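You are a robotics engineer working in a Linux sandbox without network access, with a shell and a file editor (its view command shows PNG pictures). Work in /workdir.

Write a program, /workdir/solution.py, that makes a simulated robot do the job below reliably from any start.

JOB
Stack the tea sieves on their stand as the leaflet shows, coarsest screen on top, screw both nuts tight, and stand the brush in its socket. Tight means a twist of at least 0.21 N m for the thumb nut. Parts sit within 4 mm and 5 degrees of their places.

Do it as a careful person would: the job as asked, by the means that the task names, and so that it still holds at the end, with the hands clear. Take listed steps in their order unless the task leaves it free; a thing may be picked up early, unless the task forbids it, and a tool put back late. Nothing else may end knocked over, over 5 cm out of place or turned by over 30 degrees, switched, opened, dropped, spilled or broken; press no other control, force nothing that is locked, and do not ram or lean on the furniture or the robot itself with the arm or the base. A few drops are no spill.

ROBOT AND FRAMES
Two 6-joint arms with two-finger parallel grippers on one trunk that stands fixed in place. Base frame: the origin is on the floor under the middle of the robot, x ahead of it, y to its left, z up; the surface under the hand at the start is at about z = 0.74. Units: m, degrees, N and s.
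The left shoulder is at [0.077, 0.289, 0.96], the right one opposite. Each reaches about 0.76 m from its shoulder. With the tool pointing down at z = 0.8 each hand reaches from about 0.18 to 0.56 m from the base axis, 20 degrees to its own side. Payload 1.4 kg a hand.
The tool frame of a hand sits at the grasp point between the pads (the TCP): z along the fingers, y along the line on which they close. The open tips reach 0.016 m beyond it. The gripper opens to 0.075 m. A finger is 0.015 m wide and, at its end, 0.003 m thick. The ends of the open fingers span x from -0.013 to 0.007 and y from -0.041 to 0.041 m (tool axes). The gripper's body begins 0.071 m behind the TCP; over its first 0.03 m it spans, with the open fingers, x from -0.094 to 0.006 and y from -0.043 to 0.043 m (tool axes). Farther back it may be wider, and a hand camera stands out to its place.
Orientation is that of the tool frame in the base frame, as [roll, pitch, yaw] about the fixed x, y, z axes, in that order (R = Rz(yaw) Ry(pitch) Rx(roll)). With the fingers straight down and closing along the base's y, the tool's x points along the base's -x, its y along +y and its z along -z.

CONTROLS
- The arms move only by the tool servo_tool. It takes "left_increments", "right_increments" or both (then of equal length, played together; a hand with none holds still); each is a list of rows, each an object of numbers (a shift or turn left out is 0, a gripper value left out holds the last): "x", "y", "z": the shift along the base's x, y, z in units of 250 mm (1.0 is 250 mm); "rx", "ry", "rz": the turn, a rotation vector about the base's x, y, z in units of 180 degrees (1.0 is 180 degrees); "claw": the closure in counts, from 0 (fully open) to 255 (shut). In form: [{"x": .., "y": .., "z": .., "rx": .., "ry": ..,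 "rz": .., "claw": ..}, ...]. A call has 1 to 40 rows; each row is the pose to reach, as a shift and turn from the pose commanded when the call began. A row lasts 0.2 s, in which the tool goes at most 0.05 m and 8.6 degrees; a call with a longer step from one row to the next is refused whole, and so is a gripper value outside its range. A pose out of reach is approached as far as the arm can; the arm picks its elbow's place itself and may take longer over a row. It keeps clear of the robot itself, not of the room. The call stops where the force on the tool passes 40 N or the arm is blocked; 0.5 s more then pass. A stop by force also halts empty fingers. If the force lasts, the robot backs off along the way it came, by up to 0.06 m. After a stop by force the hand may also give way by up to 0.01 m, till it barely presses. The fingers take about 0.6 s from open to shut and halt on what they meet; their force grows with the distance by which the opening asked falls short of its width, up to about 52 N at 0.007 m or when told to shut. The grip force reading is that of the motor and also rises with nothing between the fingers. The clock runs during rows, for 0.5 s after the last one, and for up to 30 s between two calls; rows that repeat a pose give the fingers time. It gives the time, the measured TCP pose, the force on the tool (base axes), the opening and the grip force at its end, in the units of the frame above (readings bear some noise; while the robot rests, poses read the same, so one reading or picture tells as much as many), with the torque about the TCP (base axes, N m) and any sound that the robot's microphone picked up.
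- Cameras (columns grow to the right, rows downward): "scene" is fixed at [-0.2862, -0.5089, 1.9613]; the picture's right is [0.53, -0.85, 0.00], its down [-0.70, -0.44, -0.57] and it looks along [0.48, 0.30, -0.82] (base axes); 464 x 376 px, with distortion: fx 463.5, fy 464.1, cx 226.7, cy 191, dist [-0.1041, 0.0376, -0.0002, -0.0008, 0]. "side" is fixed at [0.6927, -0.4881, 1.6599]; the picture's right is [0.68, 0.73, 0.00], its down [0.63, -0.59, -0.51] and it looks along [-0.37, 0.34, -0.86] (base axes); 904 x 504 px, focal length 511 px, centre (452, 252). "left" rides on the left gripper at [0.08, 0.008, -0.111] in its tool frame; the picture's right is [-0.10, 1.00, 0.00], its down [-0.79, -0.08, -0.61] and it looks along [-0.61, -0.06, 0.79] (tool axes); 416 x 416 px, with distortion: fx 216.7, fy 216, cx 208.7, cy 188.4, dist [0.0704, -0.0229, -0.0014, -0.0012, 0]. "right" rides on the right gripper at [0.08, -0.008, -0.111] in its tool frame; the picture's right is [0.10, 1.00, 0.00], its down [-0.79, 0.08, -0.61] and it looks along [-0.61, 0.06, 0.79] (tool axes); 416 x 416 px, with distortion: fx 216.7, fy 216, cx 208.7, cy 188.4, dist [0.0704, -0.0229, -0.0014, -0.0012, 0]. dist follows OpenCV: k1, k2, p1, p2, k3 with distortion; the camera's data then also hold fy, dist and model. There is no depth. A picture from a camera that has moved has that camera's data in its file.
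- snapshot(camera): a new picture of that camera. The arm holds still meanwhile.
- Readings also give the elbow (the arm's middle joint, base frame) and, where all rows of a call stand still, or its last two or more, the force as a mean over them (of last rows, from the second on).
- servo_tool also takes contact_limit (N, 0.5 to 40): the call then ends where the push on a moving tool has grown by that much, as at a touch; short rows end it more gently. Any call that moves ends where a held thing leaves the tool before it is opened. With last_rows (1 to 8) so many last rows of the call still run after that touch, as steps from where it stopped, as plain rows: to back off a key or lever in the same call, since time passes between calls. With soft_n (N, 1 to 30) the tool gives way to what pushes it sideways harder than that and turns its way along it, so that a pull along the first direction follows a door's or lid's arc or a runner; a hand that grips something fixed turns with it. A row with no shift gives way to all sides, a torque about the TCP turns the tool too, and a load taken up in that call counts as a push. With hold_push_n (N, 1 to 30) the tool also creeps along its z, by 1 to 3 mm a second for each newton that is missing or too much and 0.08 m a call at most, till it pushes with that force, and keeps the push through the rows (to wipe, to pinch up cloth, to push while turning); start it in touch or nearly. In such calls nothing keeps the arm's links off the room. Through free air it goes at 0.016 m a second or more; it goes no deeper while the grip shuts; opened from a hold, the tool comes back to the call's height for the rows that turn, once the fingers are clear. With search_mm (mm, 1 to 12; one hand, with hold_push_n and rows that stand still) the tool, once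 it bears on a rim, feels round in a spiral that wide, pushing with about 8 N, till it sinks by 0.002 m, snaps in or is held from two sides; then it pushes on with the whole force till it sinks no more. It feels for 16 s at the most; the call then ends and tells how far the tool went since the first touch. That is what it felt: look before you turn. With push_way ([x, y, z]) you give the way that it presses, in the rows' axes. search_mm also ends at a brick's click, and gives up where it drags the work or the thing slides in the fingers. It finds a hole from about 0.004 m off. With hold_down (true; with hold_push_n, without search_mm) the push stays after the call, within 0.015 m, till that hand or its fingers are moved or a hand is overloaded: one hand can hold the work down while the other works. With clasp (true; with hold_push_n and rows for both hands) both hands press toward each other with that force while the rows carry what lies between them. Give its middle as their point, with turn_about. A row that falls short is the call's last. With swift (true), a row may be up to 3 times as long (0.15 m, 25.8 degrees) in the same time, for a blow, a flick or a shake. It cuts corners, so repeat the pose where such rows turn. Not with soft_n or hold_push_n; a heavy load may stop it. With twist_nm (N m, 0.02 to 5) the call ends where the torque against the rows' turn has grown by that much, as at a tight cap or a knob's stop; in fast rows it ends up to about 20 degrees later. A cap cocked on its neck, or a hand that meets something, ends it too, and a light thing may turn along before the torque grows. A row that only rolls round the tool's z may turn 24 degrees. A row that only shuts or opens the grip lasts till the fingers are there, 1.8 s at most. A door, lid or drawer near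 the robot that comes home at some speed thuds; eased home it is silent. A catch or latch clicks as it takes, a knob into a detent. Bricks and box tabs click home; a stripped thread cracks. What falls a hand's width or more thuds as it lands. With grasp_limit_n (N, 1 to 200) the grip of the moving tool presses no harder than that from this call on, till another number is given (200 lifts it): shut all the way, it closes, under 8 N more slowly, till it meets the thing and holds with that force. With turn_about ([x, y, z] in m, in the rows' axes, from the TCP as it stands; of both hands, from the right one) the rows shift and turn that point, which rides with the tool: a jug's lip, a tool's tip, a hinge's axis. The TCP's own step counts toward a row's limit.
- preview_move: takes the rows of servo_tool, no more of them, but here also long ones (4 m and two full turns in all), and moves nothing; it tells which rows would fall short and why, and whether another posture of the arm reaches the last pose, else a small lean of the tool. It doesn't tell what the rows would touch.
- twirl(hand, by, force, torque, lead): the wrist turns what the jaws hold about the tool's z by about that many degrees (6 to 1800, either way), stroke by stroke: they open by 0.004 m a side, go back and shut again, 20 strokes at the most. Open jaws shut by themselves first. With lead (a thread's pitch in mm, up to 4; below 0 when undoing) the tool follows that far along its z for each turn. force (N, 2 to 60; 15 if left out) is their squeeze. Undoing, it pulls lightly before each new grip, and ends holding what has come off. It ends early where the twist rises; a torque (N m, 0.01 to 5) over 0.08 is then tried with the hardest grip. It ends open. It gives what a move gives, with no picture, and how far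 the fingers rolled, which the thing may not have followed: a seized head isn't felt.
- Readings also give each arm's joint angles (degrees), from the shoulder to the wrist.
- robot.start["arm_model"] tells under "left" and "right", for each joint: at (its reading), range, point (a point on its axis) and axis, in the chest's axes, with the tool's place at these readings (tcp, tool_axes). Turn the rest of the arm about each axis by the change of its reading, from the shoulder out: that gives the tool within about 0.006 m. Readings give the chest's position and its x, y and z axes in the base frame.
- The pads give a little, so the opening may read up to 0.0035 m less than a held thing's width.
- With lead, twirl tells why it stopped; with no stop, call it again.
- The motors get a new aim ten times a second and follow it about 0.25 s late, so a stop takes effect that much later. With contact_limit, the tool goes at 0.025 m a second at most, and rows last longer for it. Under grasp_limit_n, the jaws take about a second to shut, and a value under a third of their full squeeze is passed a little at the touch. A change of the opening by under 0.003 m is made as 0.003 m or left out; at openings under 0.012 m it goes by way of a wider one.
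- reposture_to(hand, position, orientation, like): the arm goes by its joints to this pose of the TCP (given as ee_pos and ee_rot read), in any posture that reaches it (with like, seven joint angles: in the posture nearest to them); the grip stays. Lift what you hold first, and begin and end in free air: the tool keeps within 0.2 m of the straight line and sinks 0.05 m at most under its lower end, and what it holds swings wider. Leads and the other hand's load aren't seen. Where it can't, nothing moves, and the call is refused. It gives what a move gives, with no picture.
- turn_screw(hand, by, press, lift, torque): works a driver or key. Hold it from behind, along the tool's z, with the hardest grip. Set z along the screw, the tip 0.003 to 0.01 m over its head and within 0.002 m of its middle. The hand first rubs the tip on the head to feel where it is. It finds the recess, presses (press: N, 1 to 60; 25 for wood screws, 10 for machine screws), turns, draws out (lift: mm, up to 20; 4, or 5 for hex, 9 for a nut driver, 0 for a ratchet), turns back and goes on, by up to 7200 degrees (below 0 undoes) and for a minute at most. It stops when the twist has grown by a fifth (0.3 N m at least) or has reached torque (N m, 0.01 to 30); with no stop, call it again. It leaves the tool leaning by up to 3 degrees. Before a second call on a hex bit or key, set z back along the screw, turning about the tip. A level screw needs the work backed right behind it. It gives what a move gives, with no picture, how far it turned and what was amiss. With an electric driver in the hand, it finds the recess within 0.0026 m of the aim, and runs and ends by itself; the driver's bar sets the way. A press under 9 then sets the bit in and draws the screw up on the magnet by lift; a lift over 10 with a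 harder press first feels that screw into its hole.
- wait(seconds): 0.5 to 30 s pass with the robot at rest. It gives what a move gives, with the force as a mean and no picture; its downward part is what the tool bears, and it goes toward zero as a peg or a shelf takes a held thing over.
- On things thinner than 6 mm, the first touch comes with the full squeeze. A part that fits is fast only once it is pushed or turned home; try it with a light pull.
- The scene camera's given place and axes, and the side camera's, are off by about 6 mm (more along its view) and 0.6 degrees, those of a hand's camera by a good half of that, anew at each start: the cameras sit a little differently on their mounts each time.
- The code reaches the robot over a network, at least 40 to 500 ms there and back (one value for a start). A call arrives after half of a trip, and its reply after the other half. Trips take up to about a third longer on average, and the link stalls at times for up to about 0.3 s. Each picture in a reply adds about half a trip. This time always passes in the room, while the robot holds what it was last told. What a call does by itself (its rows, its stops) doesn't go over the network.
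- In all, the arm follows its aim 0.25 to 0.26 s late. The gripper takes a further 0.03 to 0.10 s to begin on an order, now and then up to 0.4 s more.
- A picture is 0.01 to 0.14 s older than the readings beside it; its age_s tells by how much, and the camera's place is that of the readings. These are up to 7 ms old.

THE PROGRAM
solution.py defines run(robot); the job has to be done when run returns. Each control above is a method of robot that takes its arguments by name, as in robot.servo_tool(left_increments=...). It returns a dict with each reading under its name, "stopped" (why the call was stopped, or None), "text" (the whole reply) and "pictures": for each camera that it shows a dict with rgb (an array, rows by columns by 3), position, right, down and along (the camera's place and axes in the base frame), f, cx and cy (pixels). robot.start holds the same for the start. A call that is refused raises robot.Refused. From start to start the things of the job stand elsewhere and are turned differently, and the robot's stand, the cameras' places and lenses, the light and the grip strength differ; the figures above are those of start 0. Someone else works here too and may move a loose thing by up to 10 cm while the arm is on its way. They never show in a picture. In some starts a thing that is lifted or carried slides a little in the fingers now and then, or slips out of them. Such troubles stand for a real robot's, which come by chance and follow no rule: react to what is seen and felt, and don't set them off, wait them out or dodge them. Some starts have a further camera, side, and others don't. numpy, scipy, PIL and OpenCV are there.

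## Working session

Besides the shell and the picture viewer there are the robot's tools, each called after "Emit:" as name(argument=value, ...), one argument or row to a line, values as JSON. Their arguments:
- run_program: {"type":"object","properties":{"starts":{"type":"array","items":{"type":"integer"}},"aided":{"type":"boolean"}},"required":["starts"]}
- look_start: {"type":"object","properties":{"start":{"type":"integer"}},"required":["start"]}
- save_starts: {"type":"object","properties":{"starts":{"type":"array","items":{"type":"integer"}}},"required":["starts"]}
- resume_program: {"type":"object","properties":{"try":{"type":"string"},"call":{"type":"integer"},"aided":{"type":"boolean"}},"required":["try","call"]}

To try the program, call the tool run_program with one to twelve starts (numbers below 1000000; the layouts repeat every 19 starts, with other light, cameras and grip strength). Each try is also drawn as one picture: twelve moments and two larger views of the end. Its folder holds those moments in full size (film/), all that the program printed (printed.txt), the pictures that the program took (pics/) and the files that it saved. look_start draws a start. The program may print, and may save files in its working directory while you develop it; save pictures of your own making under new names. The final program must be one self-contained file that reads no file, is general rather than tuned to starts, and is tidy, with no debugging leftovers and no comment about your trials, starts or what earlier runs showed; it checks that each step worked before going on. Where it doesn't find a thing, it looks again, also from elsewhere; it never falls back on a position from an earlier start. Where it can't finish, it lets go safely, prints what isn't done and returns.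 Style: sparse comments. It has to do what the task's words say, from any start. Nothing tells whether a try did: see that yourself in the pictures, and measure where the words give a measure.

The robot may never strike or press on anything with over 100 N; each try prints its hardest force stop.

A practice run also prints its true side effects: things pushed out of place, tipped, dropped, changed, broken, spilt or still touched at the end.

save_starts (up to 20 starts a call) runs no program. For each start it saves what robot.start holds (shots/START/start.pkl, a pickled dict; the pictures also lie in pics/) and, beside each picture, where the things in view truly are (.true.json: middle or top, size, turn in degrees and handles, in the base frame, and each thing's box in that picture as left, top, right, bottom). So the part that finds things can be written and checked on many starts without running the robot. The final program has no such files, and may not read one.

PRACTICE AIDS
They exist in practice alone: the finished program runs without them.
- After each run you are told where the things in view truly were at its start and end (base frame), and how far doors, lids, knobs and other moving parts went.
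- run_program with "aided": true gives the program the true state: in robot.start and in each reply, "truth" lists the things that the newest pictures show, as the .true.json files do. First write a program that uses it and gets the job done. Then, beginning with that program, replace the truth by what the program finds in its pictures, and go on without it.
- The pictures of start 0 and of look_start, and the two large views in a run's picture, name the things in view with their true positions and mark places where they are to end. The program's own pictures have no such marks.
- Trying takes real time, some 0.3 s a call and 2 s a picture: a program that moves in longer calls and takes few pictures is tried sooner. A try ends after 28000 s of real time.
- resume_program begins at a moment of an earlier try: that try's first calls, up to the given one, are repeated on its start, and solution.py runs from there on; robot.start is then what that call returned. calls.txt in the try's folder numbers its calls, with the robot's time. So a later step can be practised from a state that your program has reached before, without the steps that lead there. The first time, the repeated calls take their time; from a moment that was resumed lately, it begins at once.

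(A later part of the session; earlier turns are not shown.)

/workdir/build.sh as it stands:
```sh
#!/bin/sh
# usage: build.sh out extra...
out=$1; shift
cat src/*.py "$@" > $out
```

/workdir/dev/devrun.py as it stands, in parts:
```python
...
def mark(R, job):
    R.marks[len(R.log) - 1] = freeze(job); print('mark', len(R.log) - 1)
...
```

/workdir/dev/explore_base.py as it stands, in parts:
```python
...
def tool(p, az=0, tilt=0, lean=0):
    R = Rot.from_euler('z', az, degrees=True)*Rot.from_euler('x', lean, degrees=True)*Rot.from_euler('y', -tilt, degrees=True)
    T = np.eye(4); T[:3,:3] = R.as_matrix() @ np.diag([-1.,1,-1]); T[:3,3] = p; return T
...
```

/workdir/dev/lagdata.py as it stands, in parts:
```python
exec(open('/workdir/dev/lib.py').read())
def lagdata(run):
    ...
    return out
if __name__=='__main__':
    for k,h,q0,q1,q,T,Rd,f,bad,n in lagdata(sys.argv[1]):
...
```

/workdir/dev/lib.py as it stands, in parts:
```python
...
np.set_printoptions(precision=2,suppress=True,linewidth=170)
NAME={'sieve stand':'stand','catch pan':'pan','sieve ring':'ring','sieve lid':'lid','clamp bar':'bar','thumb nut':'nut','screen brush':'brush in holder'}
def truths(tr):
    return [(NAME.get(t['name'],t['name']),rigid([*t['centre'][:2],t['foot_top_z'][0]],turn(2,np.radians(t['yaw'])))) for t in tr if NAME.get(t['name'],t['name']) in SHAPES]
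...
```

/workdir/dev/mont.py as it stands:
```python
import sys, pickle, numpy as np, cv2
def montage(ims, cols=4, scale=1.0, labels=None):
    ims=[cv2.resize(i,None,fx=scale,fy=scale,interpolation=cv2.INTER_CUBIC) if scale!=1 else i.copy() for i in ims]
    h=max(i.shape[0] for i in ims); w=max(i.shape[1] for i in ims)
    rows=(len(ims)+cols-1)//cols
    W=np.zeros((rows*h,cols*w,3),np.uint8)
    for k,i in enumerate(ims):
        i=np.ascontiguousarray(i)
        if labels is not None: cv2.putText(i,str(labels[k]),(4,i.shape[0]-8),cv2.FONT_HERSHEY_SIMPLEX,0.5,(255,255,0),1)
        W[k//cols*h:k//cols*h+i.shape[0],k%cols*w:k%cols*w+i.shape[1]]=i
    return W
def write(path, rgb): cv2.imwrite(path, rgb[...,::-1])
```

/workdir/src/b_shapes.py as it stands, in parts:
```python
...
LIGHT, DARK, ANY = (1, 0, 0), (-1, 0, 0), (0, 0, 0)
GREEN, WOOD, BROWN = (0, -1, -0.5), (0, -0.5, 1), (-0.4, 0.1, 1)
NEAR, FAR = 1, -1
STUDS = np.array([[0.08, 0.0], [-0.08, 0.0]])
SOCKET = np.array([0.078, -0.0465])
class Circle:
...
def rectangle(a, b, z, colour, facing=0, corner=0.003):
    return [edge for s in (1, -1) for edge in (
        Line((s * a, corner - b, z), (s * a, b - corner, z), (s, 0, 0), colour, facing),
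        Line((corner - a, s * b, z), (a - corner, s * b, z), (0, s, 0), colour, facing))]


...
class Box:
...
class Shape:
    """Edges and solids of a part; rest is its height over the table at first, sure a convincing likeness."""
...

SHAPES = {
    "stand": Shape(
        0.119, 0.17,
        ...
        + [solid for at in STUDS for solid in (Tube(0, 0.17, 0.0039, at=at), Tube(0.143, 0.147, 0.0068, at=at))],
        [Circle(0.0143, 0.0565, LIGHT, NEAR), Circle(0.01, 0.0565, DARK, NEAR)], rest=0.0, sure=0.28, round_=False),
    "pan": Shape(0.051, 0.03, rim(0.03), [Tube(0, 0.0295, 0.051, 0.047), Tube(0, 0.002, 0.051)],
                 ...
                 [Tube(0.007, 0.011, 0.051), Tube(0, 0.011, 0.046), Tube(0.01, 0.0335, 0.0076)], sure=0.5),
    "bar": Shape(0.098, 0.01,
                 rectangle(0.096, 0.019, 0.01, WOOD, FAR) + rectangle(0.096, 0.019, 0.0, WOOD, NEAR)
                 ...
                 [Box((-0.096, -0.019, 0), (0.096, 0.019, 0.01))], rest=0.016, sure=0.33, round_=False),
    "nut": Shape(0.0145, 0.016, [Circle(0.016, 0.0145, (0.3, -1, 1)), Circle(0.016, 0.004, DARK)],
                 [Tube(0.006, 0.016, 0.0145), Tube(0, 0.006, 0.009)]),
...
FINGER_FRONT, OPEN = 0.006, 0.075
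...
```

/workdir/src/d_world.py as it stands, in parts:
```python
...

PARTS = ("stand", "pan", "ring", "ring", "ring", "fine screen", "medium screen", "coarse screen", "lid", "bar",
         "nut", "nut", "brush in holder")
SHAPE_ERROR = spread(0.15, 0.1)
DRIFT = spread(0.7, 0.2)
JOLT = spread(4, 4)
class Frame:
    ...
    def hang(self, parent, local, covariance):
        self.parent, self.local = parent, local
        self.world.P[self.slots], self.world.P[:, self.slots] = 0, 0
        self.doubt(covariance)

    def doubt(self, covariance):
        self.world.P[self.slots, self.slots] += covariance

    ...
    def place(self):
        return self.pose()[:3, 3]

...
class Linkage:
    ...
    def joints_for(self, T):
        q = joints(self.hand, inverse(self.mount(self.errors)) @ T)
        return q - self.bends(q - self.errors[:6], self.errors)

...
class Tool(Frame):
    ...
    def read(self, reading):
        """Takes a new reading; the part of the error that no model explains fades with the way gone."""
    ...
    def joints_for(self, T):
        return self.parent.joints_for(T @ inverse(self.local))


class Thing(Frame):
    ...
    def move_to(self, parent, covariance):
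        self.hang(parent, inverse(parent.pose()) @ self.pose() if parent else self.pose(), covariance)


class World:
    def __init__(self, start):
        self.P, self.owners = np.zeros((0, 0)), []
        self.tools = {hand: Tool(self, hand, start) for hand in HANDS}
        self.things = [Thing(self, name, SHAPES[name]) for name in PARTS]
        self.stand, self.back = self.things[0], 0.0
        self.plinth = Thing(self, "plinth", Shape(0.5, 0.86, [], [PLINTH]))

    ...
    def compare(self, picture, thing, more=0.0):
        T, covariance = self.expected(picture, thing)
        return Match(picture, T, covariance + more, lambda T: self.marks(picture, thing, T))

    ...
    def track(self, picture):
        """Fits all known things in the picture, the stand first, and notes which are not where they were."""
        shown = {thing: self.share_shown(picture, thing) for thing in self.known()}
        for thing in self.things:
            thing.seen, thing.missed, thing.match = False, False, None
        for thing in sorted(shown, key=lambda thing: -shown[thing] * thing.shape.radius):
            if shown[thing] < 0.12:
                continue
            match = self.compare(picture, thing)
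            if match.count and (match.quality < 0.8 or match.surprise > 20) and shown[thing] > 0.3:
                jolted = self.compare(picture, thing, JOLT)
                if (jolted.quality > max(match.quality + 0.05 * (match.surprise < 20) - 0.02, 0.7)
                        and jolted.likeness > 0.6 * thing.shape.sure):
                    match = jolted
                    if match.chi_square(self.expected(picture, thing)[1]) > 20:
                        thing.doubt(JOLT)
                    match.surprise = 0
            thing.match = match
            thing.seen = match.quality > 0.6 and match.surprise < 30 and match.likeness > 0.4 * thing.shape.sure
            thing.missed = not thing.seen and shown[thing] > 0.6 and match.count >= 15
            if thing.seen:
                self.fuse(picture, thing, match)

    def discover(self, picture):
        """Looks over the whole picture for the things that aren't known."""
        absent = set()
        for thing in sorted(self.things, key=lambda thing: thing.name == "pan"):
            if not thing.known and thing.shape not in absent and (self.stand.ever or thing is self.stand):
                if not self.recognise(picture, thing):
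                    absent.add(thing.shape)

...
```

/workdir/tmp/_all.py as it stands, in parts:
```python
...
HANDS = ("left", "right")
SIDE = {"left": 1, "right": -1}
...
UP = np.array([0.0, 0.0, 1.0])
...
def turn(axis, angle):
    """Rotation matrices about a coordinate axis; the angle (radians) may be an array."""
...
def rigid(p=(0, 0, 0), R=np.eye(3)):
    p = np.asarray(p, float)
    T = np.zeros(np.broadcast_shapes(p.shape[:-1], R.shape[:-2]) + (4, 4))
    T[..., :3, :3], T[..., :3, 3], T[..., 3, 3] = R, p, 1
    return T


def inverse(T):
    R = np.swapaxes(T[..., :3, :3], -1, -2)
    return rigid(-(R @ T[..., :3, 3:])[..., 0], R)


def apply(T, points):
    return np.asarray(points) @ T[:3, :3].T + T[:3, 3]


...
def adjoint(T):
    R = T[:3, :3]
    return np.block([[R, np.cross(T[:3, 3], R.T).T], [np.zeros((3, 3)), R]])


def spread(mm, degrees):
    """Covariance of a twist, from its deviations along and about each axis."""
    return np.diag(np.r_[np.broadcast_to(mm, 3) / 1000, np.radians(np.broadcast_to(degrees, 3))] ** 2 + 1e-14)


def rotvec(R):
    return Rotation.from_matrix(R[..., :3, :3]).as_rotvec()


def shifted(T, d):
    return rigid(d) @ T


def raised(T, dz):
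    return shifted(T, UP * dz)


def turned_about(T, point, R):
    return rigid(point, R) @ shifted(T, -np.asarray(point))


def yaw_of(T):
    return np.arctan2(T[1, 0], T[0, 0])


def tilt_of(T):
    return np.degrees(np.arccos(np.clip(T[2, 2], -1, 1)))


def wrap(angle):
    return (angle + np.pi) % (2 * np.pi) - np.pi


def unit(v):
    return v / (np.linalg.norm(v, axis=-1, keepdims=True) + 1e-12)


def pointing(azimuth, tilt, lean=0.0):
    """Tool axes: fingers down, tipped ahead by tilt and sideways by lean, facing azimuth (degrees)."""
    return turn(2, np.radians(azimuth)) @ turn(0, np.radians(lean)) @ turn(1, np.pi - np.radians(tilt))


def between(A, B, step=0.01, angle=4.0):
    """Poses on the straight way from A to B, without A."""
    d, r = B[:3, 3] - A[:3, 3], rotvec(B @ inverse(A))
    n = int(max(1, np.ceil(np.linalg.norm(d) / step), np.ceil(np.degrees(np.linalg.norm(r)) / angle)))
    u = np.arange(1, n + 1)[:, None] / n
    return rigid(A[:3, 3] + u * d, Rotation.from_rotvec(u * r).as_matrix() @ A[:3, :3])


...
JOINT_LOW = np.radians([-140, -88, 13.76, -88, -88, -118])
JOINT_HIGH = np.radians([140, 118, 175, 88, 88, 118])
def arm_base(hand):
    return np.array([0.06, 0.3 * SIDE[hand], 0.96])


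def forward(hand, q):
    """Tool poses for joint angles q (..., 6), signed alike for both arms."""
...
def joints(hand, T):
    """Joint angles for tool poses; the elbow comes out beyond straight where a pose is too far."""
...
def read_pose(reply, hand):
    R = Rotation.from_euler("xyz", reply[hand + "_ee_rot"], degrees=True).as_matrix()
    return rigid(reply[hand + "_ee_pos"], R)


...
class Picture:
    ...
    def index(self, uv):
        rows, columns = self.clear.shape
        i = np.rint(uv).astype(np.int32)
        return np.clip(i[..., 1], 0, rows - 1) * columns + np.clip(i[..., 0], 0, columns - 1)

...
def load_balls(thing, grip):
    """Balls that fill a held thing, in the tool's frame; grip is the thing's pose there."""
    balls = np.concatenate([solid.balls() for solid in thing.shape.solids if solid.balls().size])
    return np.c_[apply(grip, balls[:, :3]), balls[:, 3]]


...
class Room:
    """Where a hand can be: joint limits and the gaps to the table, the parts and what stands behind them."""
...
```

```bash
cd /workdir; python3 - <<'E'
p='/workdir/src/b_shapes.py'; s=open(p).read()
old=s[s.index('    "bar": Shape(0.098'):s.index('    "nut": Shape(')]
s=s.replace(old,'''    "bar": bar(ANY, 0.0),
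    "bar on blocks": bar(WOOD, 0.016),
''')
s=s.replace('''SHAPES = {
''','''def bar(colour, rest):
    return Shape(0.098, 0.01,
                 rectangle(0.096, 0.019, 0.01, colour, FAR) + rectangle(0.096, 0.019, 0.0, colour, NEAR)
                 + [Circle(0.01, 0.0122, (-1, 0, -0.5))] + [Circle(0.01, 0.0046, DARK, 0, at) for at in STUDS],
                 [Box((-0.096, -0.019, 0), (0.096, 0.019, 0.01))], rest=rest, sure=0.33, round_=False)


SHAPES = {
''')
s=s.replace("[Circle(0.0143, 0.0565, LIGHT, NEAR), Circle(0.01, 0.0565, DARK, NEAR)]","[Circle(0.0143, 0.0565, LIGHT, NEAR), Circle(0.01, 0.0565, DARK, NEAR), Circle(0.0143, 0.0527, DARK, NEAR)]")
open(p,'w').write(s)
p='/workdir/src/d_world.py'; s=open(p).read()
s=s.replace('''"lid", "bar",
         "nut", "nut", "brush in holder")''','''"lid", "bar",
         "nut", "nut", "brush")
FIRST_SHAPE = {"bar": "bar on blocks", "brush": "brush in holder"}''')
s=s.replace("Thing(self, name, SHAPES[name]) for name in PARTS","Thing(self, name, SHAPES[FIRST_SHAPE.get(name, name)]) for name in PARTS")
s=s.replace('''            if match.count and (match.quality < 0.8 or match.surprise > 20) and shown[thing] > 0.3:
                jolted = self.compare(picture, thing, JOLT)
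                if (jolted.quality > max(match.quality + 0.05 * (match.surprise < 20) - 0.02, 0.7)
                        and jolted.likeness > 0.6 * thing.shape.sure):''','''            if match.count and (match.quality < 0.65 or match.surprise > 25) and shown[thing] > 0.3:
                jolted = self.compare(picture, thing, JOLT)
                if (jolted.quality > max(match.quality + 0.17 * (match.surprise < 25) - 0.02, 0.7)
                        and jolted.likeness > 0.6 * thing.shape.sure):''')
open(p,'w').write(s)
E
sed -i "s/'screen brush':'brush in holder'/'screen brush':'brush'/" dev/lib.py
cat > src/f_hand.py <<'E'


# ---------------------------------------------------------------- moving a hand

STIFFNESS = np.array([80, 80, 80, 12, 12, 12])
WEIGHTS = {"pan": 1.8, "ring": 1.8, "lid": 1.5, "bar": 0.5, "nut": 0.6}
SLIDE = spread((1.0, 0.2, 1.0), (0.5, 1.5, 0.5))


class Trouble(Exception):
    """A step didn't work."""


class Hand:
    """One arm, moved by the true poses of its tool."""

    def __init__(self, robot, world, name):
        self.robot, self.world, self.name, self.tool = robot, world, name, world.tools[name]
        self.aim, self.reply = self.tool.reading, robot.start
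        self.load = None

    def pose(self):
        return self.tool.pose()

    def room(self, opening=None, without=()):
        load = load_balls(self.load, self.load.local) if self.load else None
        return Room(self.world, self.name, self.tool.opening if opening is None else opening, load, without)

    def play(self, aims, openings=None, **options):
        """Runs through commanded poses; tells whether it got to the last one."""
        if not isinstance(openings, list):
            openings = [openings] * len(aims)
        for first in range(0, len(aims), 40):
            rows = []
            for T, opening in zip(aims[first:first + 40], openings[first:]):
                step = np.r_[(T - self.aim)[:3, 3] / 0.25, rotvec(T @ inverse(self.aim)) / np.pi]
                rows.append(dict(zip(("x", "y", "z", "rx", "ry", "rz"), step.tolist())))
                if opening is not None:
                    rows[-1]["claw"] = int(round(255 * (1 - min(opening, OPEN) / OPEN)))
            self.reply = self.robot.servo_tool(**{self.name + "_increments": rows}, **options)
            self.tool.opening = self.reply[self.name + "_grip_width"]
            self.tool.read(read_pose(self.reply, self.name))
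            self.aim = T
            if self.reply["stopped"] or any("out of reach" in key for key in self.reply):
                self.aim = self.tool.reading
                return False
        return True

    def sag(self, q):
        if self.load is None:
            return 0.0
        z = (forward(self.name, q + 1e-4 * np.eye(7, 6)) @ self.load.local)[:, 2, 3]
        return WEIGHTS.get(self.load.name, 0.2) * (z[:6] - z[6]) / 1e-4 / STIFFNESS

    def lag(self):
        return joints(self.name, self.aim) - self.tool.parent.q

    def command(self, T, lag=None):
        """The pose to command so as to get to T, if the joints lag as given or just sag under the load."""
        q = self.tool.joints_for(T)
        q = q + (self.sag(q) if lag is None else lag)
        return forward(self.name, np.clip(q, JOINT_LOW + 0.005, JOINT_HIGH - 0.005))

    def glide(self, T, step=0.01, opening=None, **options):
        """A short straight move, allowing for the present lag."""
        way = between(self.aim, self.command(T, self.lag()), step, 7)
        return self.play([*way, way[-1]], opening, **options)

    def miss(self, T):
        return T[:3, 3] - self.pose()[:3, 3]

    def lower(self, T, within=0.001, tries=3):
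        """Comes down to T and nudges the tool sideways, never back up, as the joints lag otherwise on that way."""
        for _ in range(tries):
            miss = self.miss(T)
            if np.hypot(miss[0], miss[1]) < within and miss[2] > -0.002:
                return
            if not self.glide(raised(T, -max(miss[2], 0)), 0.007):
                raise Trouble("the %s hand was stopped coming down" % self.name)

    def travel(self, T, opening=None, route=None):
        route = route or self.room(max(self.tool.opening, opening or 0)).route(self.pose(), T)
        if route is None:
            raise Trouble("no free way for the %s hand" % self.name)
        aims, last = [], self.aim
        for via in route:
            way = between(last, self.command(via), 0.022 if self.load else 0.03, 7)
            aims, last = aims + [*way, way[-1], way[-1]], way[-1]
        if not self.play(aims[:-1], opening):
            raise Trouble("the %s hand was stopped on its way" % self.name)

    def grip(self, opening, force=200):
        self.play([self.aim] * 2, opening, grasp_limit_n=force)

    def take(self, thing):
        thing.shape, self.load = SHAPES[thing.name], thing
        thing.move_to(self.tool, spread(0, 0))
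        self.loosen(spread((2, 1.5, 1.5), (2.5, 3, 3)))

    def loosen(self, covariance):
        """Allows for the load having moved in the grip, by a twist in the tool's frame."""
        G = adjoint(inverse(self.load.local))
        self.load.doubt(G @ covariance @ G.T)

    def look(self):
        if self.load:
            self.loosen(SLIDE)
        shot = self.robot.snapshot(camera=self.name)["pictures"][self.name]
        picture = self.world.picture(self.name, shot)
        self.world.track(picture)
        return picture
E
cat > src/g_job.py <<'E'


# ---------------------------------------------------------------- grips and seats

PLATE, PITCH, SKIRT, LEDGE = 0.01, 0.035, 0.007, 0.0113
RIMS = PLATE + 0.03 + PITCH * np.arange(4)
BAR_SEAT, STUD_TIP, SOCKET_FLOOR, SOCKET_TOP = 0.149, 0.17, 0.012, 0.0343
TIP = np.array([0.001, 0.0, 0.016])
AZIMUTHS = np.radians(np.arange(-170, 181, 10))


class Grasp:
    """The tool's pose on an upright part, its tips depth below a point, and the width that it should then read."""

    def __init__(self, point, depth, tilt, width, liking=0.0):
        tip = np.array(point) - (0.4 * depth * np.tan(np.radians(22 - tilt)), 0, depth)
        self.pose = rigid(tip, pointing(0, tilt)) @ rigid(-TIP)
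        self.width, self.opening, self.liking = width, width + 0.018, liking - abs(tilt - 20) / 40


def grasps(name):
    top, tilts = SHAPES[name].height, (5, 14, 22, 30, 36, 42)
    if name in ("pan", "ring"):
        return [Grasp((0, side * 0.049, top), 0.017, tilt, 0.004) for tilt in tilts for side in (1, -1)]
    if name.endswith("screen"):
        return [Grasp((0, 0, top), 0.014, tilt, 0.0126) for tilt in tilts]
    if name == "lid":
        return [Grasp((0, 0, top), 0.017, tilt, 0.0152) for tilt in tilts]
    if name == "bar":
        return [Grasp((x, 0, top), 0.0085, tilt, 0.038, -3 * abs(x)) for tilt in tilts for x in (-0.025, 0, -0.05, 0.025)]
    if name == "nut":
        return [Grasp((0, 0, top), 0.011, tilt, 0.029) for tilt in (-15, -5) + tilts]
    return [Grasp((0, 0, 0.06), 0.022, tilt, 0.0136) for tilt in (-15, -5) + tilts]


class Seat:
    """Where a part belongs on the stand, and how far above that it begins to enter; it is centred on the part below."""

    def __init__(self, stand, z, entry, at=(0, 0), below=None):
        self.stand, self.local, self.entry, self.below = stand, rigid((*at, z)), entry, below

    def pose(self):
        T = self.stand.pose() @ self.local
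        if self.below is None:
            return T
        off = apply(inverse(T), self.below.place()) * (1, 1, 0)
        return T @ rigid(off - unit(off) * min(np.linalg.norm(off), 0.0003))

    def offset(self, thing):
        return inverse(self.pose()) @ thing.pose()


def turnings(thing):
    return rigid(R=turn(2, AZIMUTHS if thing.shape.round else np.array([0, np.pi])))


def upright(T):
    return rigid(T[:3, 3], turn(2, yaw_of(T)))


def nearest_turning(thing, base, grip, near):
    """The tool's pose that has the thing at base, with the bearing nearest to that of the pose near."""
    T = base @ grip
    if thing.shape.round:
        M = base[:3, :3].T @ near[:3, :3] @ grip[:3, :3].T
        return base @ rigid(R=turn(2, np.arctan2(M[1, 0] - M[0, 1], M[0, 0] + M[1, 1]))) @ grip
    return T if T[:3, 1] @ near[:3, 1] > 0 else base @ rigid(R=turn(2, np.pi)) @ grip


# ---------------------------------------------------------------- the job

VIEWS = (((0.38, 0.12, 1.0), -35, 15), ((0.3, 0.12, 0.98), 0, 0), ((0.37, 0.36, 1.0), 5, 12),
         ((0.25, 0.14, 0.97), -70, 0), ((0.25, 0.33, 1.0), -10, 3), ((0.46, 0.22, 0.98), -15, 25))
PARK = ((0.28, 0.42, 1.0), -10, 10)


def view_pose(hand, view):
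    p, azimuth, tilt = view
    return rigid(np.multiply(p, (1, SIDE[hand.name], 1)), pointing(azimuth * SIDE[hand.name], tilt))


class Job:
    def __init__(self, robot):
        self.world = World(robot.start)
        self.hands = [Hand(robot, self.world, name) for name in HANDS]
        self.stand = self.world.stand

    def steps(self):
        stand, pan, *rings, fine, medium, coarse, lid, bar, _, _, _ = self.world.things
        yield pan, Seat(stand, PLATE, 0.005)
        below = pan
        for rim_height, ring, sieve in zip(RIMS, rings, (fine, medium, coarse)):
            yield ring, Seat(stand, rim_height - SKIRT, SKIRT, below=below)
            yield sieve, Seat(stand, rim_height - SKIRT + LEDGE, 0.042 - LEDGE, below=ring)
            below = ring
        yield lid, Seat(stand, RIMS[3] - SKIRT, SKIRT, below=below)
        yield bar, Seat(stand, BAR_SEAT, STUD_TIP - BAR_SEAT)

    def survey(self):
        for view in VIEWS:
            for hand in self.hands:
                hand.travel(None, route=[view_pose(hand, view)])
                self.world.discover(hand.look())
                if all(thing.known for thing in self.world.things):
                    return

    def make_way_for(self, hand):
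        for other in self.hands:
            if other is not hand and np.linalg.norm(other.miss(view_pose(other, PARK))) > 0.03:
                other.travel(view_pose(other, PARK))

    def options(self, hand, thing, base, grip, opening, heights):
        """Tool poses that have the thing at base, and what each is worth."""
        poses = base @ turnings(thing) @ grip
        without = () if np.allclose(base[:3, 3], thing.place()) else (thing,)
        worth = Room(self.world, hand.name, opening, without=without).worth(
            poses, heights, apply(inverse(grip), UP * min(thing.shape.height, 0.04)))
        facing = unit(-poses[:, :2, 0]) @ unit(base[:2, 3] - arm_base(hand.name)[:2])
        return poses, np.where(worth > 0, worth + 0.3 * (1 + facing), -9)

    def choose(self, thing, seat):
        best = (0, None, None, None)
        for hand, grasp in itertools.product(self.hands, grasps(thing.name)):
            picks, a = self.options(hand, thing, upright(thing.pose()), grasp.pose, grasp.opening, (0, 0.015, 0.04))
            if a.max() > 0:
                _, b = self.options(hand, thing, seat.pose(), grasp.pose, grasp.opening, np.linspace(0, seat.entry + 0.025, 3))
                worth = 2 + min(a.max(), b.max()) + 0.3 * b.max() + grasp.liking
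                if worth > best[0]:
                    best = (worth, hand, grasp, picks[a.argmax()])
        return best[1:]

    def pick(self, hand, thing, grasp, near):
        def target(height):
            return raised(nearest_turning(thing, upright(thing.pose()), grasp.pose, near), height)

        hand.travel(target(0.04), grasp.opening)
        hand.look()
        hand.lower(target(0.02), 0.003, 2)
        hand.look()
        hand.lower(target(0), 0.0015)
        hand.grip(0, 30)
        hand.take(thing)
        hand.travel(None, route=[raised(hand.pose(), 0.035)])
        hand.look()

    def carry(self, hand, seat, grasp):
        thing = hand.load
        poses, worth = self.options(hand, thing, seat.pose(), inverse(thing.local), grasp.opening,
                                    np.linspace(0, seat.entry + 0.025, 3))
        for k in np.argsort(-worth)[:6]:
            over = raised(poses[k], seat.entry + 0.025)
            route = hand.room().route(hand.pose(), over) if worth[k] > 0 else None
            if route:
                return hand.travel(over, route=route)
        raise Trouble("no way to carry the %s" % thing.name)

    def insert(self, hand, seat):
        thing, near = hand.load, hand.pose()

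        def target(height):
            return raised(nearest_turning(thing, seat.pose(), inverse(thing.local), near), height)

        hand.look()
        hand.lower(target(seat.entry + 0.012), 0.002, 2)
        hand.look()
        hand.lower(target(seat.entry + 0.004), 0.0006, 5)
        hand.glide(target(-0.004), 0.004)
        for _ in range(2):
            if hand.miss(target(0))[2] > -0.0015:
                return True
            self.wiggle(hand)
        return hand.miss(target(0))[2] > -0.0015

    def wiggle(self, hand):
        base, aims = hand.aim, []
        for a in np.linspace(0, 6 * np.pi, 25)[1:]:
            size = min(a / 8, 1, (6 * np.pi - a) / 3)
            aims.append(shifted(base, size * np.array([0.005 * np.cos(a), 0.005 * np.sin(a), -0.004])))
        hand.play(aims + [base])

    def release(self, hand, seat, grasp):
        thing = hand.load
        hand.grip(grasp.opening)
        hand.load = None
        thing.move_to(self.stand, spread((1.5, 1.5, 3), 2))
        hand.travel(None, route=[raised(hand.pose(), 0.04)])
        hand.look()

    def fetch(self, thing, seat):
        hand, grasp, pose = self.choose(thing, seat)
        self.make_way_for(hand)
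        self.pick(hand, thing, grasp, pose)
        self.carry(hand, seat, grasp)
        return hand, grasp

    def install(self, thing, seat):
        hand, grasp = self.fetch(thing, seat)
        self.insert(hand, seat)
        self.release(hand, seat, grasp)
E
cat > dev/spy.py <<'E'


# ---- dev logging
def truth_near(hand, thing):
    tr = hand.robot.log[-1][2].get('truth') or []
    key = thing.name.split()[0]
    tr = [t for t in tr if key in t['name'] and 'tray' not in t['name']]
    if not tr: return None
    t = min(tr, key=lambda t: np.linalg.norm(np.array(t['centre']) - thing.place() - UP * thing.shape.height / 2))
    return t['centre'], t['yaw'], t['tilt']
def _wrap(cls, name, after):
    f = getattr(cls, name)
    def g(*a, **k):
        r = f(*a, **k); after(r, *a, **k); return r
    setattr(cls, name, g)
def _n(hand): return len(hand.robot.log) - 1
def _q(t): return '%.2f%s' % (t.match.quality, '' if t.seen else '!') if t.match else '-'
def _off(seat, t):
    T = seat.offset(t); return '%s tilt %.1f' % (np.round(T[:3, 3] * 1e3, 1), tilt_of(T))
_wrap(Job, 'choose', lambda r, job, thing, seat: print(thing.name, r[0] and (r[0].name, np.round(r[1].pose[:3, 3] * 1e3).tolist(), round(180 - tilt_of(r[1].pose)), 'az', round(np.degrees(wrap(yaw_of(r[2]) - np.pi))))))
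_wrap(Job, 'pick', lambda r, job, hand, thing, *a: print('  @%d held' % _n(hand), hand.tool.opening, _q(thing), np.round((inverse(thing.local) - a[0].pose)[:3, 3] * 1e3, 1) if not thing.shape.round else '', 'tilt %.1f' % tilt_of(thing.pose()), hand.reply[hand.name + '_ft_force']))
_wrap(Job, 'carry', lambda r, job, hand, seat, g: print('  @%d over' % _n(hand), _off(seat, hand.load), 'az', round(np.degrees(wrap(yaw_of(hand.pose()) - np.pi)))))
_wrap(Job, 'wiggle', lambda r, job, hand: print('  @%d wiggled' % _n(hand), truth_near(hand, hand.load), hand.reply[hand.name + '_ft_force']))
_wrap(Job, 'insert', lambda r, job, hand, seat: print('  @%d in' % _n(hand), r, _off(seat, hand.load), _q(hand.load), _q(job.stand), truth_near(hand, hand.load), hand.reply[hand.name + '_ft_force']))
_wrap(Job, 'install', lambda r, job, t, seat: print('  @%d left' % _n(job.hands[0]), _off(seat, t), _q(t), _q(job.stand), truth_near(job.hands[0], t)))
E
cat > dev/m1.py <<'E'
def nut_test(R, job, nut, stud):
    seat = Seat(job.stand, 0.169, 0.001, STUDS[stud])
    hand, grasp = job.fetch(nut, seat); mark(R, job); job.insert(hand, seat); mark(R, job)
    axis = seat.pose()[:3, 3]; T0 = hand.pose(); h = hand.name
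    def tell(w): print(w, truth_near(hand, nut), hand.reply[h + '_ft_force'], hand.reply[h + '_wrist_torque'], hand.tool.opening, hand.reply['stopped'], [(x['centre'][:2], x['yaw']) for x in hand.reply['truth'] if 'stand' in x['name']], hand.reply.get('sound'))
    arc = lambda a, b, dz: [hand.command(raised(turned_about(T0, axis, turn(2, np.radians(x))), dz)) for x in np.linspace(a, b, int(abs(b - a) / 7) + 2)[1:]]
    hand.play(arc(0, 35, -.004)); tell('undo')
    hand.play(arc(35, -35, -.004)); tell('first')
    for k in range(5):
        hand.grip(0.045); hand.play(arc(-35, 35, -.001)); tell('  back')
        hand.grip(0, 15); hand.play(arc(35, -35, -.003)); tell('turn')
    hand.grip(0.045); hand.look(); mark(R, job)
def main(R):
    np.set_printoptions(precision=3, suppress=True)
    job = Job(R); job.survey(); t = job.world.things
    if abs(R.start['truth'][0]['centre'][1] - 0.011) < 0.0006:
        for thing, seat in job.steps():
            mark(R, job); job.install(thing, seat)
        mark(R, job); return
    mark(R, job); job.install(t[12], Seat(job.stand, SOCKET_FLOOR, SOCKET_TOP - SOCKET_FLOOR, SOCKET))
    mark(R, job); job.install(t[9], Seat(job.stand, 0.147, 0.023))
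    mark(R, job); nut_test(R, job, t[10], 1)
E
cat > dev/t7.py <<'E'
exec(open('/workdir/dev/lib.py').read())
import json
class Rb: pass
def fake(s):
    st=pickle.load(open(f'shots/{s}/start.pkl','rb')); r=Rb(); r.start=st; job=Job(r); w=job.world
    tr={}
    for f in glob.glob(f'shots/{s}/pics/*.true.json'):
        d=json.load(open(f)); d=d if isinstance(d,list) else d['things']
        for t in d: tr[(t['name'],round(t['centre'][0],2),round(t['centre'][1],2))]=t
    tr=truths(tr.values())
    for t in w.things:
        names=[n for n,T in tr]
        if t.name in names: t.hang(None,tr.pop(names.index(t.name))[1],spread(1,1)); t.known=t.ever=True; w.back=max(w.back,t.place()[0]+.09)
    return job,w
az=lambda T: round(np.degrees(wrap(yaw_of(T)-np.pi)))
if __name__=='__main__':
  for s in map(int,sys.argv[1:]):
    job,w=fake(s); t0=time.time(); out=[]; T=w.things
    steps=list(job.steps())+[(T[10+k],Seat(w.stand,.159,.011,STUDS[k])) for k in (0,1)]+[(T[12],Seat(w.stand,SOCKET_FLOOR,SOCKET_TOP-SOCKET_FLOOR,SOCKET))]
    for t,seat in steps:
        if t.known:
            hand,g,pose=job.choose(t,seat)
            if hand is None: out.append(t.name.upper()+':NONE')
            else:
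                r0=hand.room(g.opening).route(view_pose(hand,PARK),raised(pose,.04))
                t.shape=SHAPES[t.name]; t.hang(hand.tool,inverse(g.pose),spread(1,1)); hand.load=t
                poses,worth=job.options(hand,t,seat.pose(),g.pose,g.opening,np.linspace(0,seat.entry+.025,3))
                t1=time.time()
                for n,k in enumerate(np.argsort(-worth)[:6]):
                    r=hand.room(g.width).route(raised(pose,.035),raised(poses[k],seat.entry+.025)) if worth[k]>0 else None
                    if r: break
                out.append(f"{t.name.split()[0]}:{hand.name[0]}{round(180-tilt_of(g.pose))}/{az(pose)}>{az(poses[k])} w{worth[k]:.1f} r{len(r0) if r0 else 'NONE'},{len(r) if r else 'NONE'}{'(%d)'%n if n else ''}"+(' %.0fs'%(time.time()-t1) if time.time()-t1>3 else ''))
                hand.load=None
        t.shape=SHAPES[t.name]; t.hang(w.stand,seat.local,spread(1,1))
    print('==',s,round(time.time()-t0),'s',' | '.join(out),flush=True)
E
export OMP_NUM_THREADS=1; (python3 dev/t7.py 0 5 > tmp/o1 2>&1 &  python3 dev/t7.py 16 2 > tmp/o2 2>&1; wait); cat tmp/o1 tmp/o2
```

```text
== 0 4 s pan:l30/0>-82 w1.3 r1,3 | ring:l30/30>-82 w1.5 r1,3 | fine:r22/-21>8 w1.6 r1,2 | ring:r30/70>58 w1.6 r1,2 | medium:r22/9>18 w1.6 r1,2 | ring:l22/-10>-42 w1.6 r1,3 | coarse:r22/9>38 w1.6 r1,2 | lid:r22/-11>38 w1.6 r1,3 | bar:l22/-92>-92 w1.5 r1,2 | nut:r22/108>28 w1.6 r2,2 | nut:l30/-82>-32 w1.6 r1,2 | brush:l15/8>108 w-9.0 r2,NONE(5)
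== 5 4 s pan:l30/0>-72 w1.4 r1,3 | ring:l30/10>-72 w1.5 r1,3 | fine:r42/-1>28 w1.5 r1,2 | ring:l30/-10>-52 w1.6 r1,2 | medium:r42/8>28 w1.6 r1,2 | ring:l36/0>-32 w1.6 r1,3 | coarse:l36/-42>-32 w1.4 r2,2 | lid:r42/-2>28 w1.5 r1,2 | BAR:NONE | nut:r42/51>28 w1.5 r2,2 | nut:l30/-19>-22 w1.6 r1,2 | BRUSH:NONE
== 16 2 s pan:l36/-22>-17 w1.6 r1,2 | ring:l30/-22>-7 w1.6 r1,2 | fine:r30/72>83 w1.5 r1,2 | ring:l22/-52>3 w1.6 r1,2 | medium:r30/22>83 w1.5 r1,2 | ring:l22/-2>-27 w1.6 r1,2 | coarse:l22/-88>-27 w1.6 r1,2 | lid:r30/2>43 w1.6 r1,2 | bar:l22/-88>3 w1.6 r1,2 | nut:l15/-28>93 w0.3 r1,3 | nut:l5/-18>-37 w1.6 r1,2 | BRUSH:NONE
== 2 3 s pan:l30/40>-73 w1.3 r1,3 | ring:l30/30>-73 w1.4 r1,3 | fine:l36/-53>-3 w1.6 r1,2 | ring:l30/10>-53 w1.5 r1,2 | medium:l36/-33>-3 w1.6 r1,2 | ring:l22/10>-33 w1.6 r1,3 | coarse:l22/-33>-13 w1.6 r2,2 | LID:NONE | bar:l42/-90>-83 w1.0 r1,2 | nut:l30/-20>-23 w1.6 r1,2 | nut:l22/-20>-3 w1.6 r1,2 | brush:l15/-40>-133 w0.4 r2,1
```

```bash
cd /workdir; python3 - <<'E'
p='/workdir/src/g_job.py'; s=open(p).read()
s=s.replace("""    return [Grasp((0, 0, 0.06), 0.022, tilt, 0.0136) for tilt in (-15, -5) + tilts]""","""    return [Grasp((0, 0, 0.06), 0.016, tilt, 0.0136, tilt / 40 - 0.5) for tilt in (-20, -10, 20, 30, 42, 48, 54, 60)]""")
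open(p,'w').write(s)
E
export OMP_NUM_THREADS=1; (python3 dev/t7.py 0 1 2 3 4 5 6 7 8 > tmp/o1 2>&1 &  python3 dev/t7.py 9 10 11 12 13 14 15 16 17 18 > tmp/o2 2>&1; wait); cat tmp/o1 tmp/o2 | python3 -c "
import sys,re
for l in sys.stdin:
    p=l.strip().split(' | '); print(p[0].split(' s ')[0],' | '.join(x for x in p if 'NONE' in x or 'brush' in x or 'bar' in x or '(' in x or re.search(r'w0\.',x)))"
```

```text
== 0 4 bar:l22/-92>-92 w1.5 r1,2 | brush:r54/108>8 w1.2 r1,1
== 1 5 bar:l22/-90>-93 w1.4 r1,2 | brush:r54/90>7 w1.2 r1,1
== 2 3 LID:NONE | bar:l42/-90>-83 w1.0 r1,2 | brush:r54/50>17 w1.3 r2,1
== 3 3 bar:l36/-91>-89 w1.4 r1,2 | BRUSH:NONE
== 4 5 bar:l22/-90>-85 w1.5 r1,2 | brush:r54/100>15 w1.3 r1,1
== 5 4 BAR:NONE | brush:r54/41>18 w1.3 r2,1
== 6 4 bar:l22/-90>-93 w1.4 r1,2 | brush:r54/80>7 w1.2 r1,1
== 7 3 bar:l22/-91>-83 w1.4 r1,2 | brush:r54/59>17 w1.2 r2,1
== 8 3 LID:NONE | BAR:NONE | brush:r54/54>8 w1.2 r2,1
== 9 4 BAR:NONE | brush:r54/-15>9 w1.3 r2,1
== 10 5 bar:l22/-90>-82 w1.5 r1,2 | brush:r54/80>18 w1.3 r1,1
== 11 4 LID:NONE | BAR:NONE | brush:r54/50>8 w1.2 r2,1
== 12 4 bar:l22/-90>-92 w1.5 r1,2 | brush:r54/100>8 w1.2 r1,1
== 13 5 bar:l22/-90>-85 w1.5 r1,2 | brush:r54/100>15 w1.3 r1,1
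== 14 4 bar:l22/-91>-93 w1.5 r1,2 | brush:r54/99>7 w1.2 r1,1
== 15 4 bar:l42/-90>-88 w1.4 r1,2 | brush:r54/70>12 w1.3 r1,1
== 16 3 bar:l22/-88>3 w1.6 r1,2 | nut:l15/-28>93 w0.3 r1,3 | brush:r60/122>73 w0.8 r1,2
== 17 4 bar:l36/-90>-89 w1.5 r1,2 | brush:r54/90>11 w1.3 r1,1
== 18 4 bar:l42/-90>-85 w1.4 r1,2 | brush:r54/40>15 w1.3 r2,1
```

```bash
cd /workdir; ./build.sh solution.py dev/devrun.py dev/spy.py dev/m1.py; python3 -c "import ast;ast.parse(open('solution.py').read())"
```

```text
(no output)
```

Emit:
run_program(
  starts=[0,12],
  aided=true,
)

```text
start 0: the program ran to its end; ended at 372 s after 203 calls; force stops 0; side effects: none; picture: runs/009_start0/film.png
truly, at the start (base frame, m): sieve stand middle [0.464, 0.011, 0.825], turned -92.0 degrees; catch pan middle [0.451, 0.341, 0.759], turned 90.0 degrees; sieve ring middle [0.319, 0.341, 0.765], turned 90.0 degrees; fine screen middle [0.33, -0.378, 0.756], turned 89.0 degrees; sieve ring middle [0.319, 0.209, 0.765], turned 90.0 degrees; medium screen middle [0.458, -0.255, 0.756], turned 109.0 degrees; sieve ring middle [0.451, 0.209, 0.765], turned 90.0 degrees; coarse screen middle [0.333, -0.252, 0.756], turned 129.0 degrees; sieve lid middle [0.454, -0.38, 0.761], turned 89.0 degrees; clamp bar middle [0.304, -0.043, 0.761], turned -92.0 degrees; screen brush middle [0.245, -0.126, 0.794], turned 88.0 degrees; thumb nut middle [0.252, 0.034, 0.752], turned 88.0 degrees; thumb nut middle [0.25, -0.036, 0.752], turned 88.0 degrees; clamp tray middle [0.279, -0.042, 0.752], turned -92.0 degrees; ring tray middle [0.385, 0.275, 0.746], turned -90.0 degrees; screen tray middle [0.394, -0.317, 0.746], turned -91.0 degrees
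truly, at the end (base frame, m): sieve stand middle [0.464, 0.011, 0.825], turned -92.0 degrees; catch pan middle [0.465, 0.011, 0.765], turned 10.0 degrees; sieve ring middle [0.466, 0.011, 0.827], turned 7.0 degrees; fine screen middle [0.467, 0.01, 0.795], turned 111.0 degrees; sieve ring middle [0.467, 0.01, 0.861], turned 62.0 degrees; medium screen middle [0.468, 0.011, 0.829], turned 110.0 degrees; sieve ring middle [0.465, 0.01, 0.793], turned 49.0 degrees; coarse screen middle [0.468, 0.012, 0.863], turned 161.0 degrees; sieve lid middle [0.466, 0.01, 0.891], turned 141.0 degrees; clamp bar middle [0.489, 0.018, 0.905], turned -92.0 degrees; screen brush middle [0.245, -0.126, 0.794], turned 88.0 degrees; thumb nut middle [0.252, 0.034, 0.752], turned 88.0 degrees; thumb nut middle [0.25, -0.036, 0.752], turned 88.0 degrees; clamp tray middle [0.279, -0.042, 0.752], turned -92.0 degrees; ring tray middle [0.385, 0.275, 0.746], turned -90.0 degrees; sieve leaflet middle [0.671, -0.302, 0.873], turned -96.0 degrees
0.3, -2.3]
  @67 over [ 0.2 -2.9 58.2] tilt 0.6 az 7
  @77 in True [-0.6  0.4 -1. ] tilt 0.4 0.84 0.88 ([0.467, 0.01, 0.795], 111.0, 0) [1.4, 1.6, 2.2]
  @80 left [ 0.2  1.7 -1.5] tilt 0.5 0.78 0.86 ([0.467, 0.01, 0.795], 111.0, 0)
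mark 80
ring ('left', [-6.0, -49.0, 39.0], 30, 'az', 23)
  @89 held 0.0045 0.84  tilt 0.6 [-0.4, 0.7, -2.4]
  @90 over [-1.8 -3.8 33.2] tilt 0.5 az -63
  @97 in True [-0.1  1.1 -2.1] tilt 0.1 0.81 0.90 ([0.466, 0.01, 0.827], 7.0, 0) [-0.6, -0.2, 0.1]
  @100 left [ 0.3  1.7 -2. ] tilt 0.1 0.90 0.86 ([0.466, 0.01, 0.827], 7.0, 0)
mark 100
medium screen ('right', [-5.0, 0.0, 25.0], 22, 'az', 6)
  @109 held 0.0118 0.80  tilt 0.3 [0.3, -0.8, -1.2]
  @110 over [ 0.4 -0.8 58.2] tilt 0.3 az 7
  @115 in True [-0.6  0.4 -1.3] tilt 0.2 0.80 0.89 ([0.468, 0.011, 0.83], 110.0, 1) [0.5, -0.4, 0.5]
  @118 left [-1.1  2.2 -3. ] tilt 0.3 0.98 0.90 ([0.468, 0.011, 0.829], 110.0, 0)
mark 118
ring ('left', [-5.0, 49.0, 40.0], 22, 'az', -14)
  @127 held 0.0034 0.98  tilt 0.3 [2.9, 0.8, -2.1]
  @128 over [-0.1 -2.4 34. ] tilt 0.4 az -42
  @138 in True [ 0.8 -0.   0.7] tilt 0.0 0.78 0.88 ([0.466, 0.011, 0.865], 62.0, 0) [1.2, 0.1, -0.2]
  @141 left [ 0.2  0.7 -3. ] tilt 0.3 0.86 0.89 ([0.466, 0.011, 0.861], 62.0, 0)
mark 141
coarse screen ('right', [-5.0, 0.0, 25.0], 22, 'az', 4)
  @150 held 0.0118 0.87  tilt 0.2 [0.1, 1.4, -1.8]
  @151 over [ 0.7 -0.8 57.1] tilt 0.3 az 37
  @157 in True [-1.6  0.4 -1.9] tilt 0.4 0.84 0.89 ([0.468, 0.012, 0.865], 161.0, 1) [1.5, 0.6, 0.5]
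  @160 left [-1.4  1.4 -3.2] tilt 0.5 0.88 0.95 ([0.468, 0.012, 0.863], 161.0, 0)
mark 160
lid ('right', [-5.0, 0.0, 32.0], 22, 'az', -16)
  @169 held 0.0153 0.94  tilt 0.1 [6.3, -1.5, -2.4]
  @170 over [-1.  -1.6 34.8] tilt 0.5 az 37
  @178 wiggled ([0.467, 0.011, 0.896], 141.0, 0) [-3.3, -2.5, -2.0]
  @178 in True [-0.7  0.5  1.3] tilt 0.5 0.94 0.94 ([0.467, 0.011, 0.896], 141.0, 0) [-3.3, -2.5, -2.0]
  @181 left [ 0.6  0.  -2.9] tilt 0.3 0.95 0.90 ([0.466, 0.01, 0.891], 141.0, 0)
mark 181
bar ('right', [-7.0, 0.0, 16.0], 30, 'az', 87)
  @190 held 0.037 0.89 [ 1.2 -0.   0.5] tilt 0.4 [4.1, 2.3, -2.6]
  @191 over [-0.1 -2.8 47.2] tilt 0.2 az 87
  @199 wiggled ([0.473, 0.017, 0.915], -93.0, 3) [-3.9, -1.9, 2.9]
  @200 wiggled ([0.475, 0.019, 0.916], -92.0, 3) [-3.7, -2.5, 2.1]
  @200 in False [-9.6  8.  19.9] tilt 4.3 0.87 - ([0.475, 0.019, 0.916], -92.0, 3) [-3.7, -2.5, 2.1]
  @203 left [-5.6  3.7 10.3] tilt 2.5 0.36! - ([0.489, 0.018, 0.905], -92.0, 90)
mark 203
calls 203 real 565

start 12: the program ran to its end; ended at 145 s after 87 calls; force stops 0; side effects: sieve base is still touched; sieve nut1 is still touched; picture: runs/009_start12/film.png
truly, at the start (base frame, m): sieve stand middle [0.458, 0.045, 0.825], turned -92.0 degrees; catch pan middle [0.456, 0.385, 0.759], turned 88.0 degrees; sieve ring middle [0.324, 0.391, 0.765], turned 88.0 degrees; fine screen middle [0.318, -0.322, 0.756], turned 90.0 degrees; sieve ring middle [0.319, 0.259, 0.765], turned 88.0 degrees; medium screen middle [0.444, -0.197, 0.756], turned 110.0 degrees; sieve ring middle [0.451, 0.254, 0.765], turned 88.0 degrees; coarse screen middle [0.318, -0.196, 0.756], turned 130.0 degrees; sieve lid middle [0.442, -0.321, 0.761], turned 90.0 degrees; clamp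 bar middle [0.31, 0.04, 0.761], turned -90.0 degrees; screen brush middle [0.254, -0.045, 0.794], turned 90.0 degrees; thumb nut middle [0.255, 0.115, 0.752], turned 90.0 degrees; thumb nut middle [0.255, 0.045, 0.752], turned 90.0 degrees; ring tray middle [0.387, 0.322, 0.746], turned -92.0 degrees; clamp tray middle [0.285, 0.04, 0.752], turned -90.0 degrees; screen tray middle [0.381, -0.259, 0.746], turned -90.0 degrees
truly, at the end (base frame, m): sieve stand middle [0.468, 0.045, 0.831], turned -92.0 degrees; catch pan middle [0.456, 0.385, 0.759], turned 88.0 degrees; sieve ring middle [0.324, 0.391, 0.765], turned 88.0 degrees; fine screen middle [0.318, -0.322, 0.756], turned 90.0 degrees; sieve ring middle [0.319, 0.259, 0.765], turned 88.0 degrees; medium screen middle [0.444, -0.197, 0.756], turned 110.0 degrees; sieve ring middle [0.451, 0.254, 0.765], turned 88.0 degrees; coarse screen middle [0.318, -0.196, 0.756], turned 130.0 degrees; sieve lid middle [0.442, -0.321, 0.761], turned 90.0 degrees; clamp bar middle [0.543, 0.044, 0.75], turned -92.0 degrees; screen brush middle [0.419, -0.031, 0.811], turned 147.0 degrees; thumb nut middle [0.261, 0.113, 0.752], turned 90.0 degrees; thumb nut middle [0.461, 0.124, 0.915], turned 81.0 degrees; clamp tray middle [0.291, 0.038, 0.752], turned -90.0 degrees; ring tray middle [0.387, 0.322, 0.746], turned -92.0 degrees; screen tray middle [0.381, -0.259, 0.746], turned -90.0 degrees
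mark 18
brush ('left', [-8.0, 0.0, 54.0], 54, 'az', -80)
  @28 held 0.0137 0.92  tilt 0.6 [-0.2, -0.7, -2.1]
  @29 over [ 1.  -2.  50.2] tilt 0.6 az -32
  @36 in True [2.2 3.  0.7] tilt 0.8 1.00 0.78 ([0.41, -0.032, 0.803], 144.0, 2) [0.2, -1.1, 1.3]
  @39 left [2.3 3.1 0.5] tilt 0.2 0.94 0.75 ([0.409, -0.031, 0.801], 143.0, 0)
mark 39
bar ('left', [-5.0, 0.0, 17.0], 22, 'az', -89)
  @49 held 0.0372 0.83 [11.1 -0.3 -1.1] tilt 0.4 [4.9, -5.8, -1.7]
  @50 over [ 0.8 -0.3 48.1] tilt 0.3 az -91
  @61 wiggled ([0.461, 0.046, 0.915], -92.0, 1) [-0.3, 1.0, 8.9]
  @62 wiggled ([0.462, 0.044, 0.915], -92.0, 1) [-3.2, 2.2, 6.9]
  @62 in False [ 2.6  1.2 22.4] tilt 3.0 0.78 - ([0.462, 0.044, 0.915], -92.0, 1) [-3.2, 2.2, 6.9]
  @65 left [ 3.3  2.4 24.5] tilt 3.5 0.36! 0.92 ([0.542, 0.044, 0.75], -92.0, 16)
mark 65
nut ('left', [-5.0, 0.0, 20.0], 22, 'az', -76)
  @75 held 0.0281 0.68  tilt 1.9 [1.3, -1.8, -2.7]
  @76 over [ -2.3 -18.9  -3.9] tilt 4.0 az -80
mark 76
  @86 in True [-0.2 -1.1 -0.2] tilt 0.4 0.58! 0.90 ([0.461, 0.124, 0.915], 81.0, 1) [-4.6, 0.7, 6.3]
mark 86
Traceback (most recent call last):
  File "solution.py", line 1296, in run
    try: main(R)
         ~~~~^^^
  File "solution.py", line 1350, in main
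    mark(R, job); nut_test(R, job, t[10], 1)
                  ~~~~~~~~^^^^^^^^^^^^^^^^^^
  File "solution.py", line 1335, in nut_test
    hand.play(arc(0, 35, -.004)); tell('undo')
    ~~~~~~~~~^^^^^^^^^^^^^^^^^^^
  File "solution.py", line 999, in play
    self.reply = self.robot.servo_tool(**{self.name + "_increments": rows}, **options)
                 ~~~~~~~~~~~~~~~~~~~~~^^^^^^^^^^^^^^^^^^^^^^^^^^^^^^^^^^^^^^^^^^^^^^^^
  File "solution.py", line 1278, in call
    r = getattr(s.robot, name)(**kw); s.log.append((name, kw, r)); return r
Refused: row 1 steps farther than a row can; nothing moved
calls 86 real 223
```

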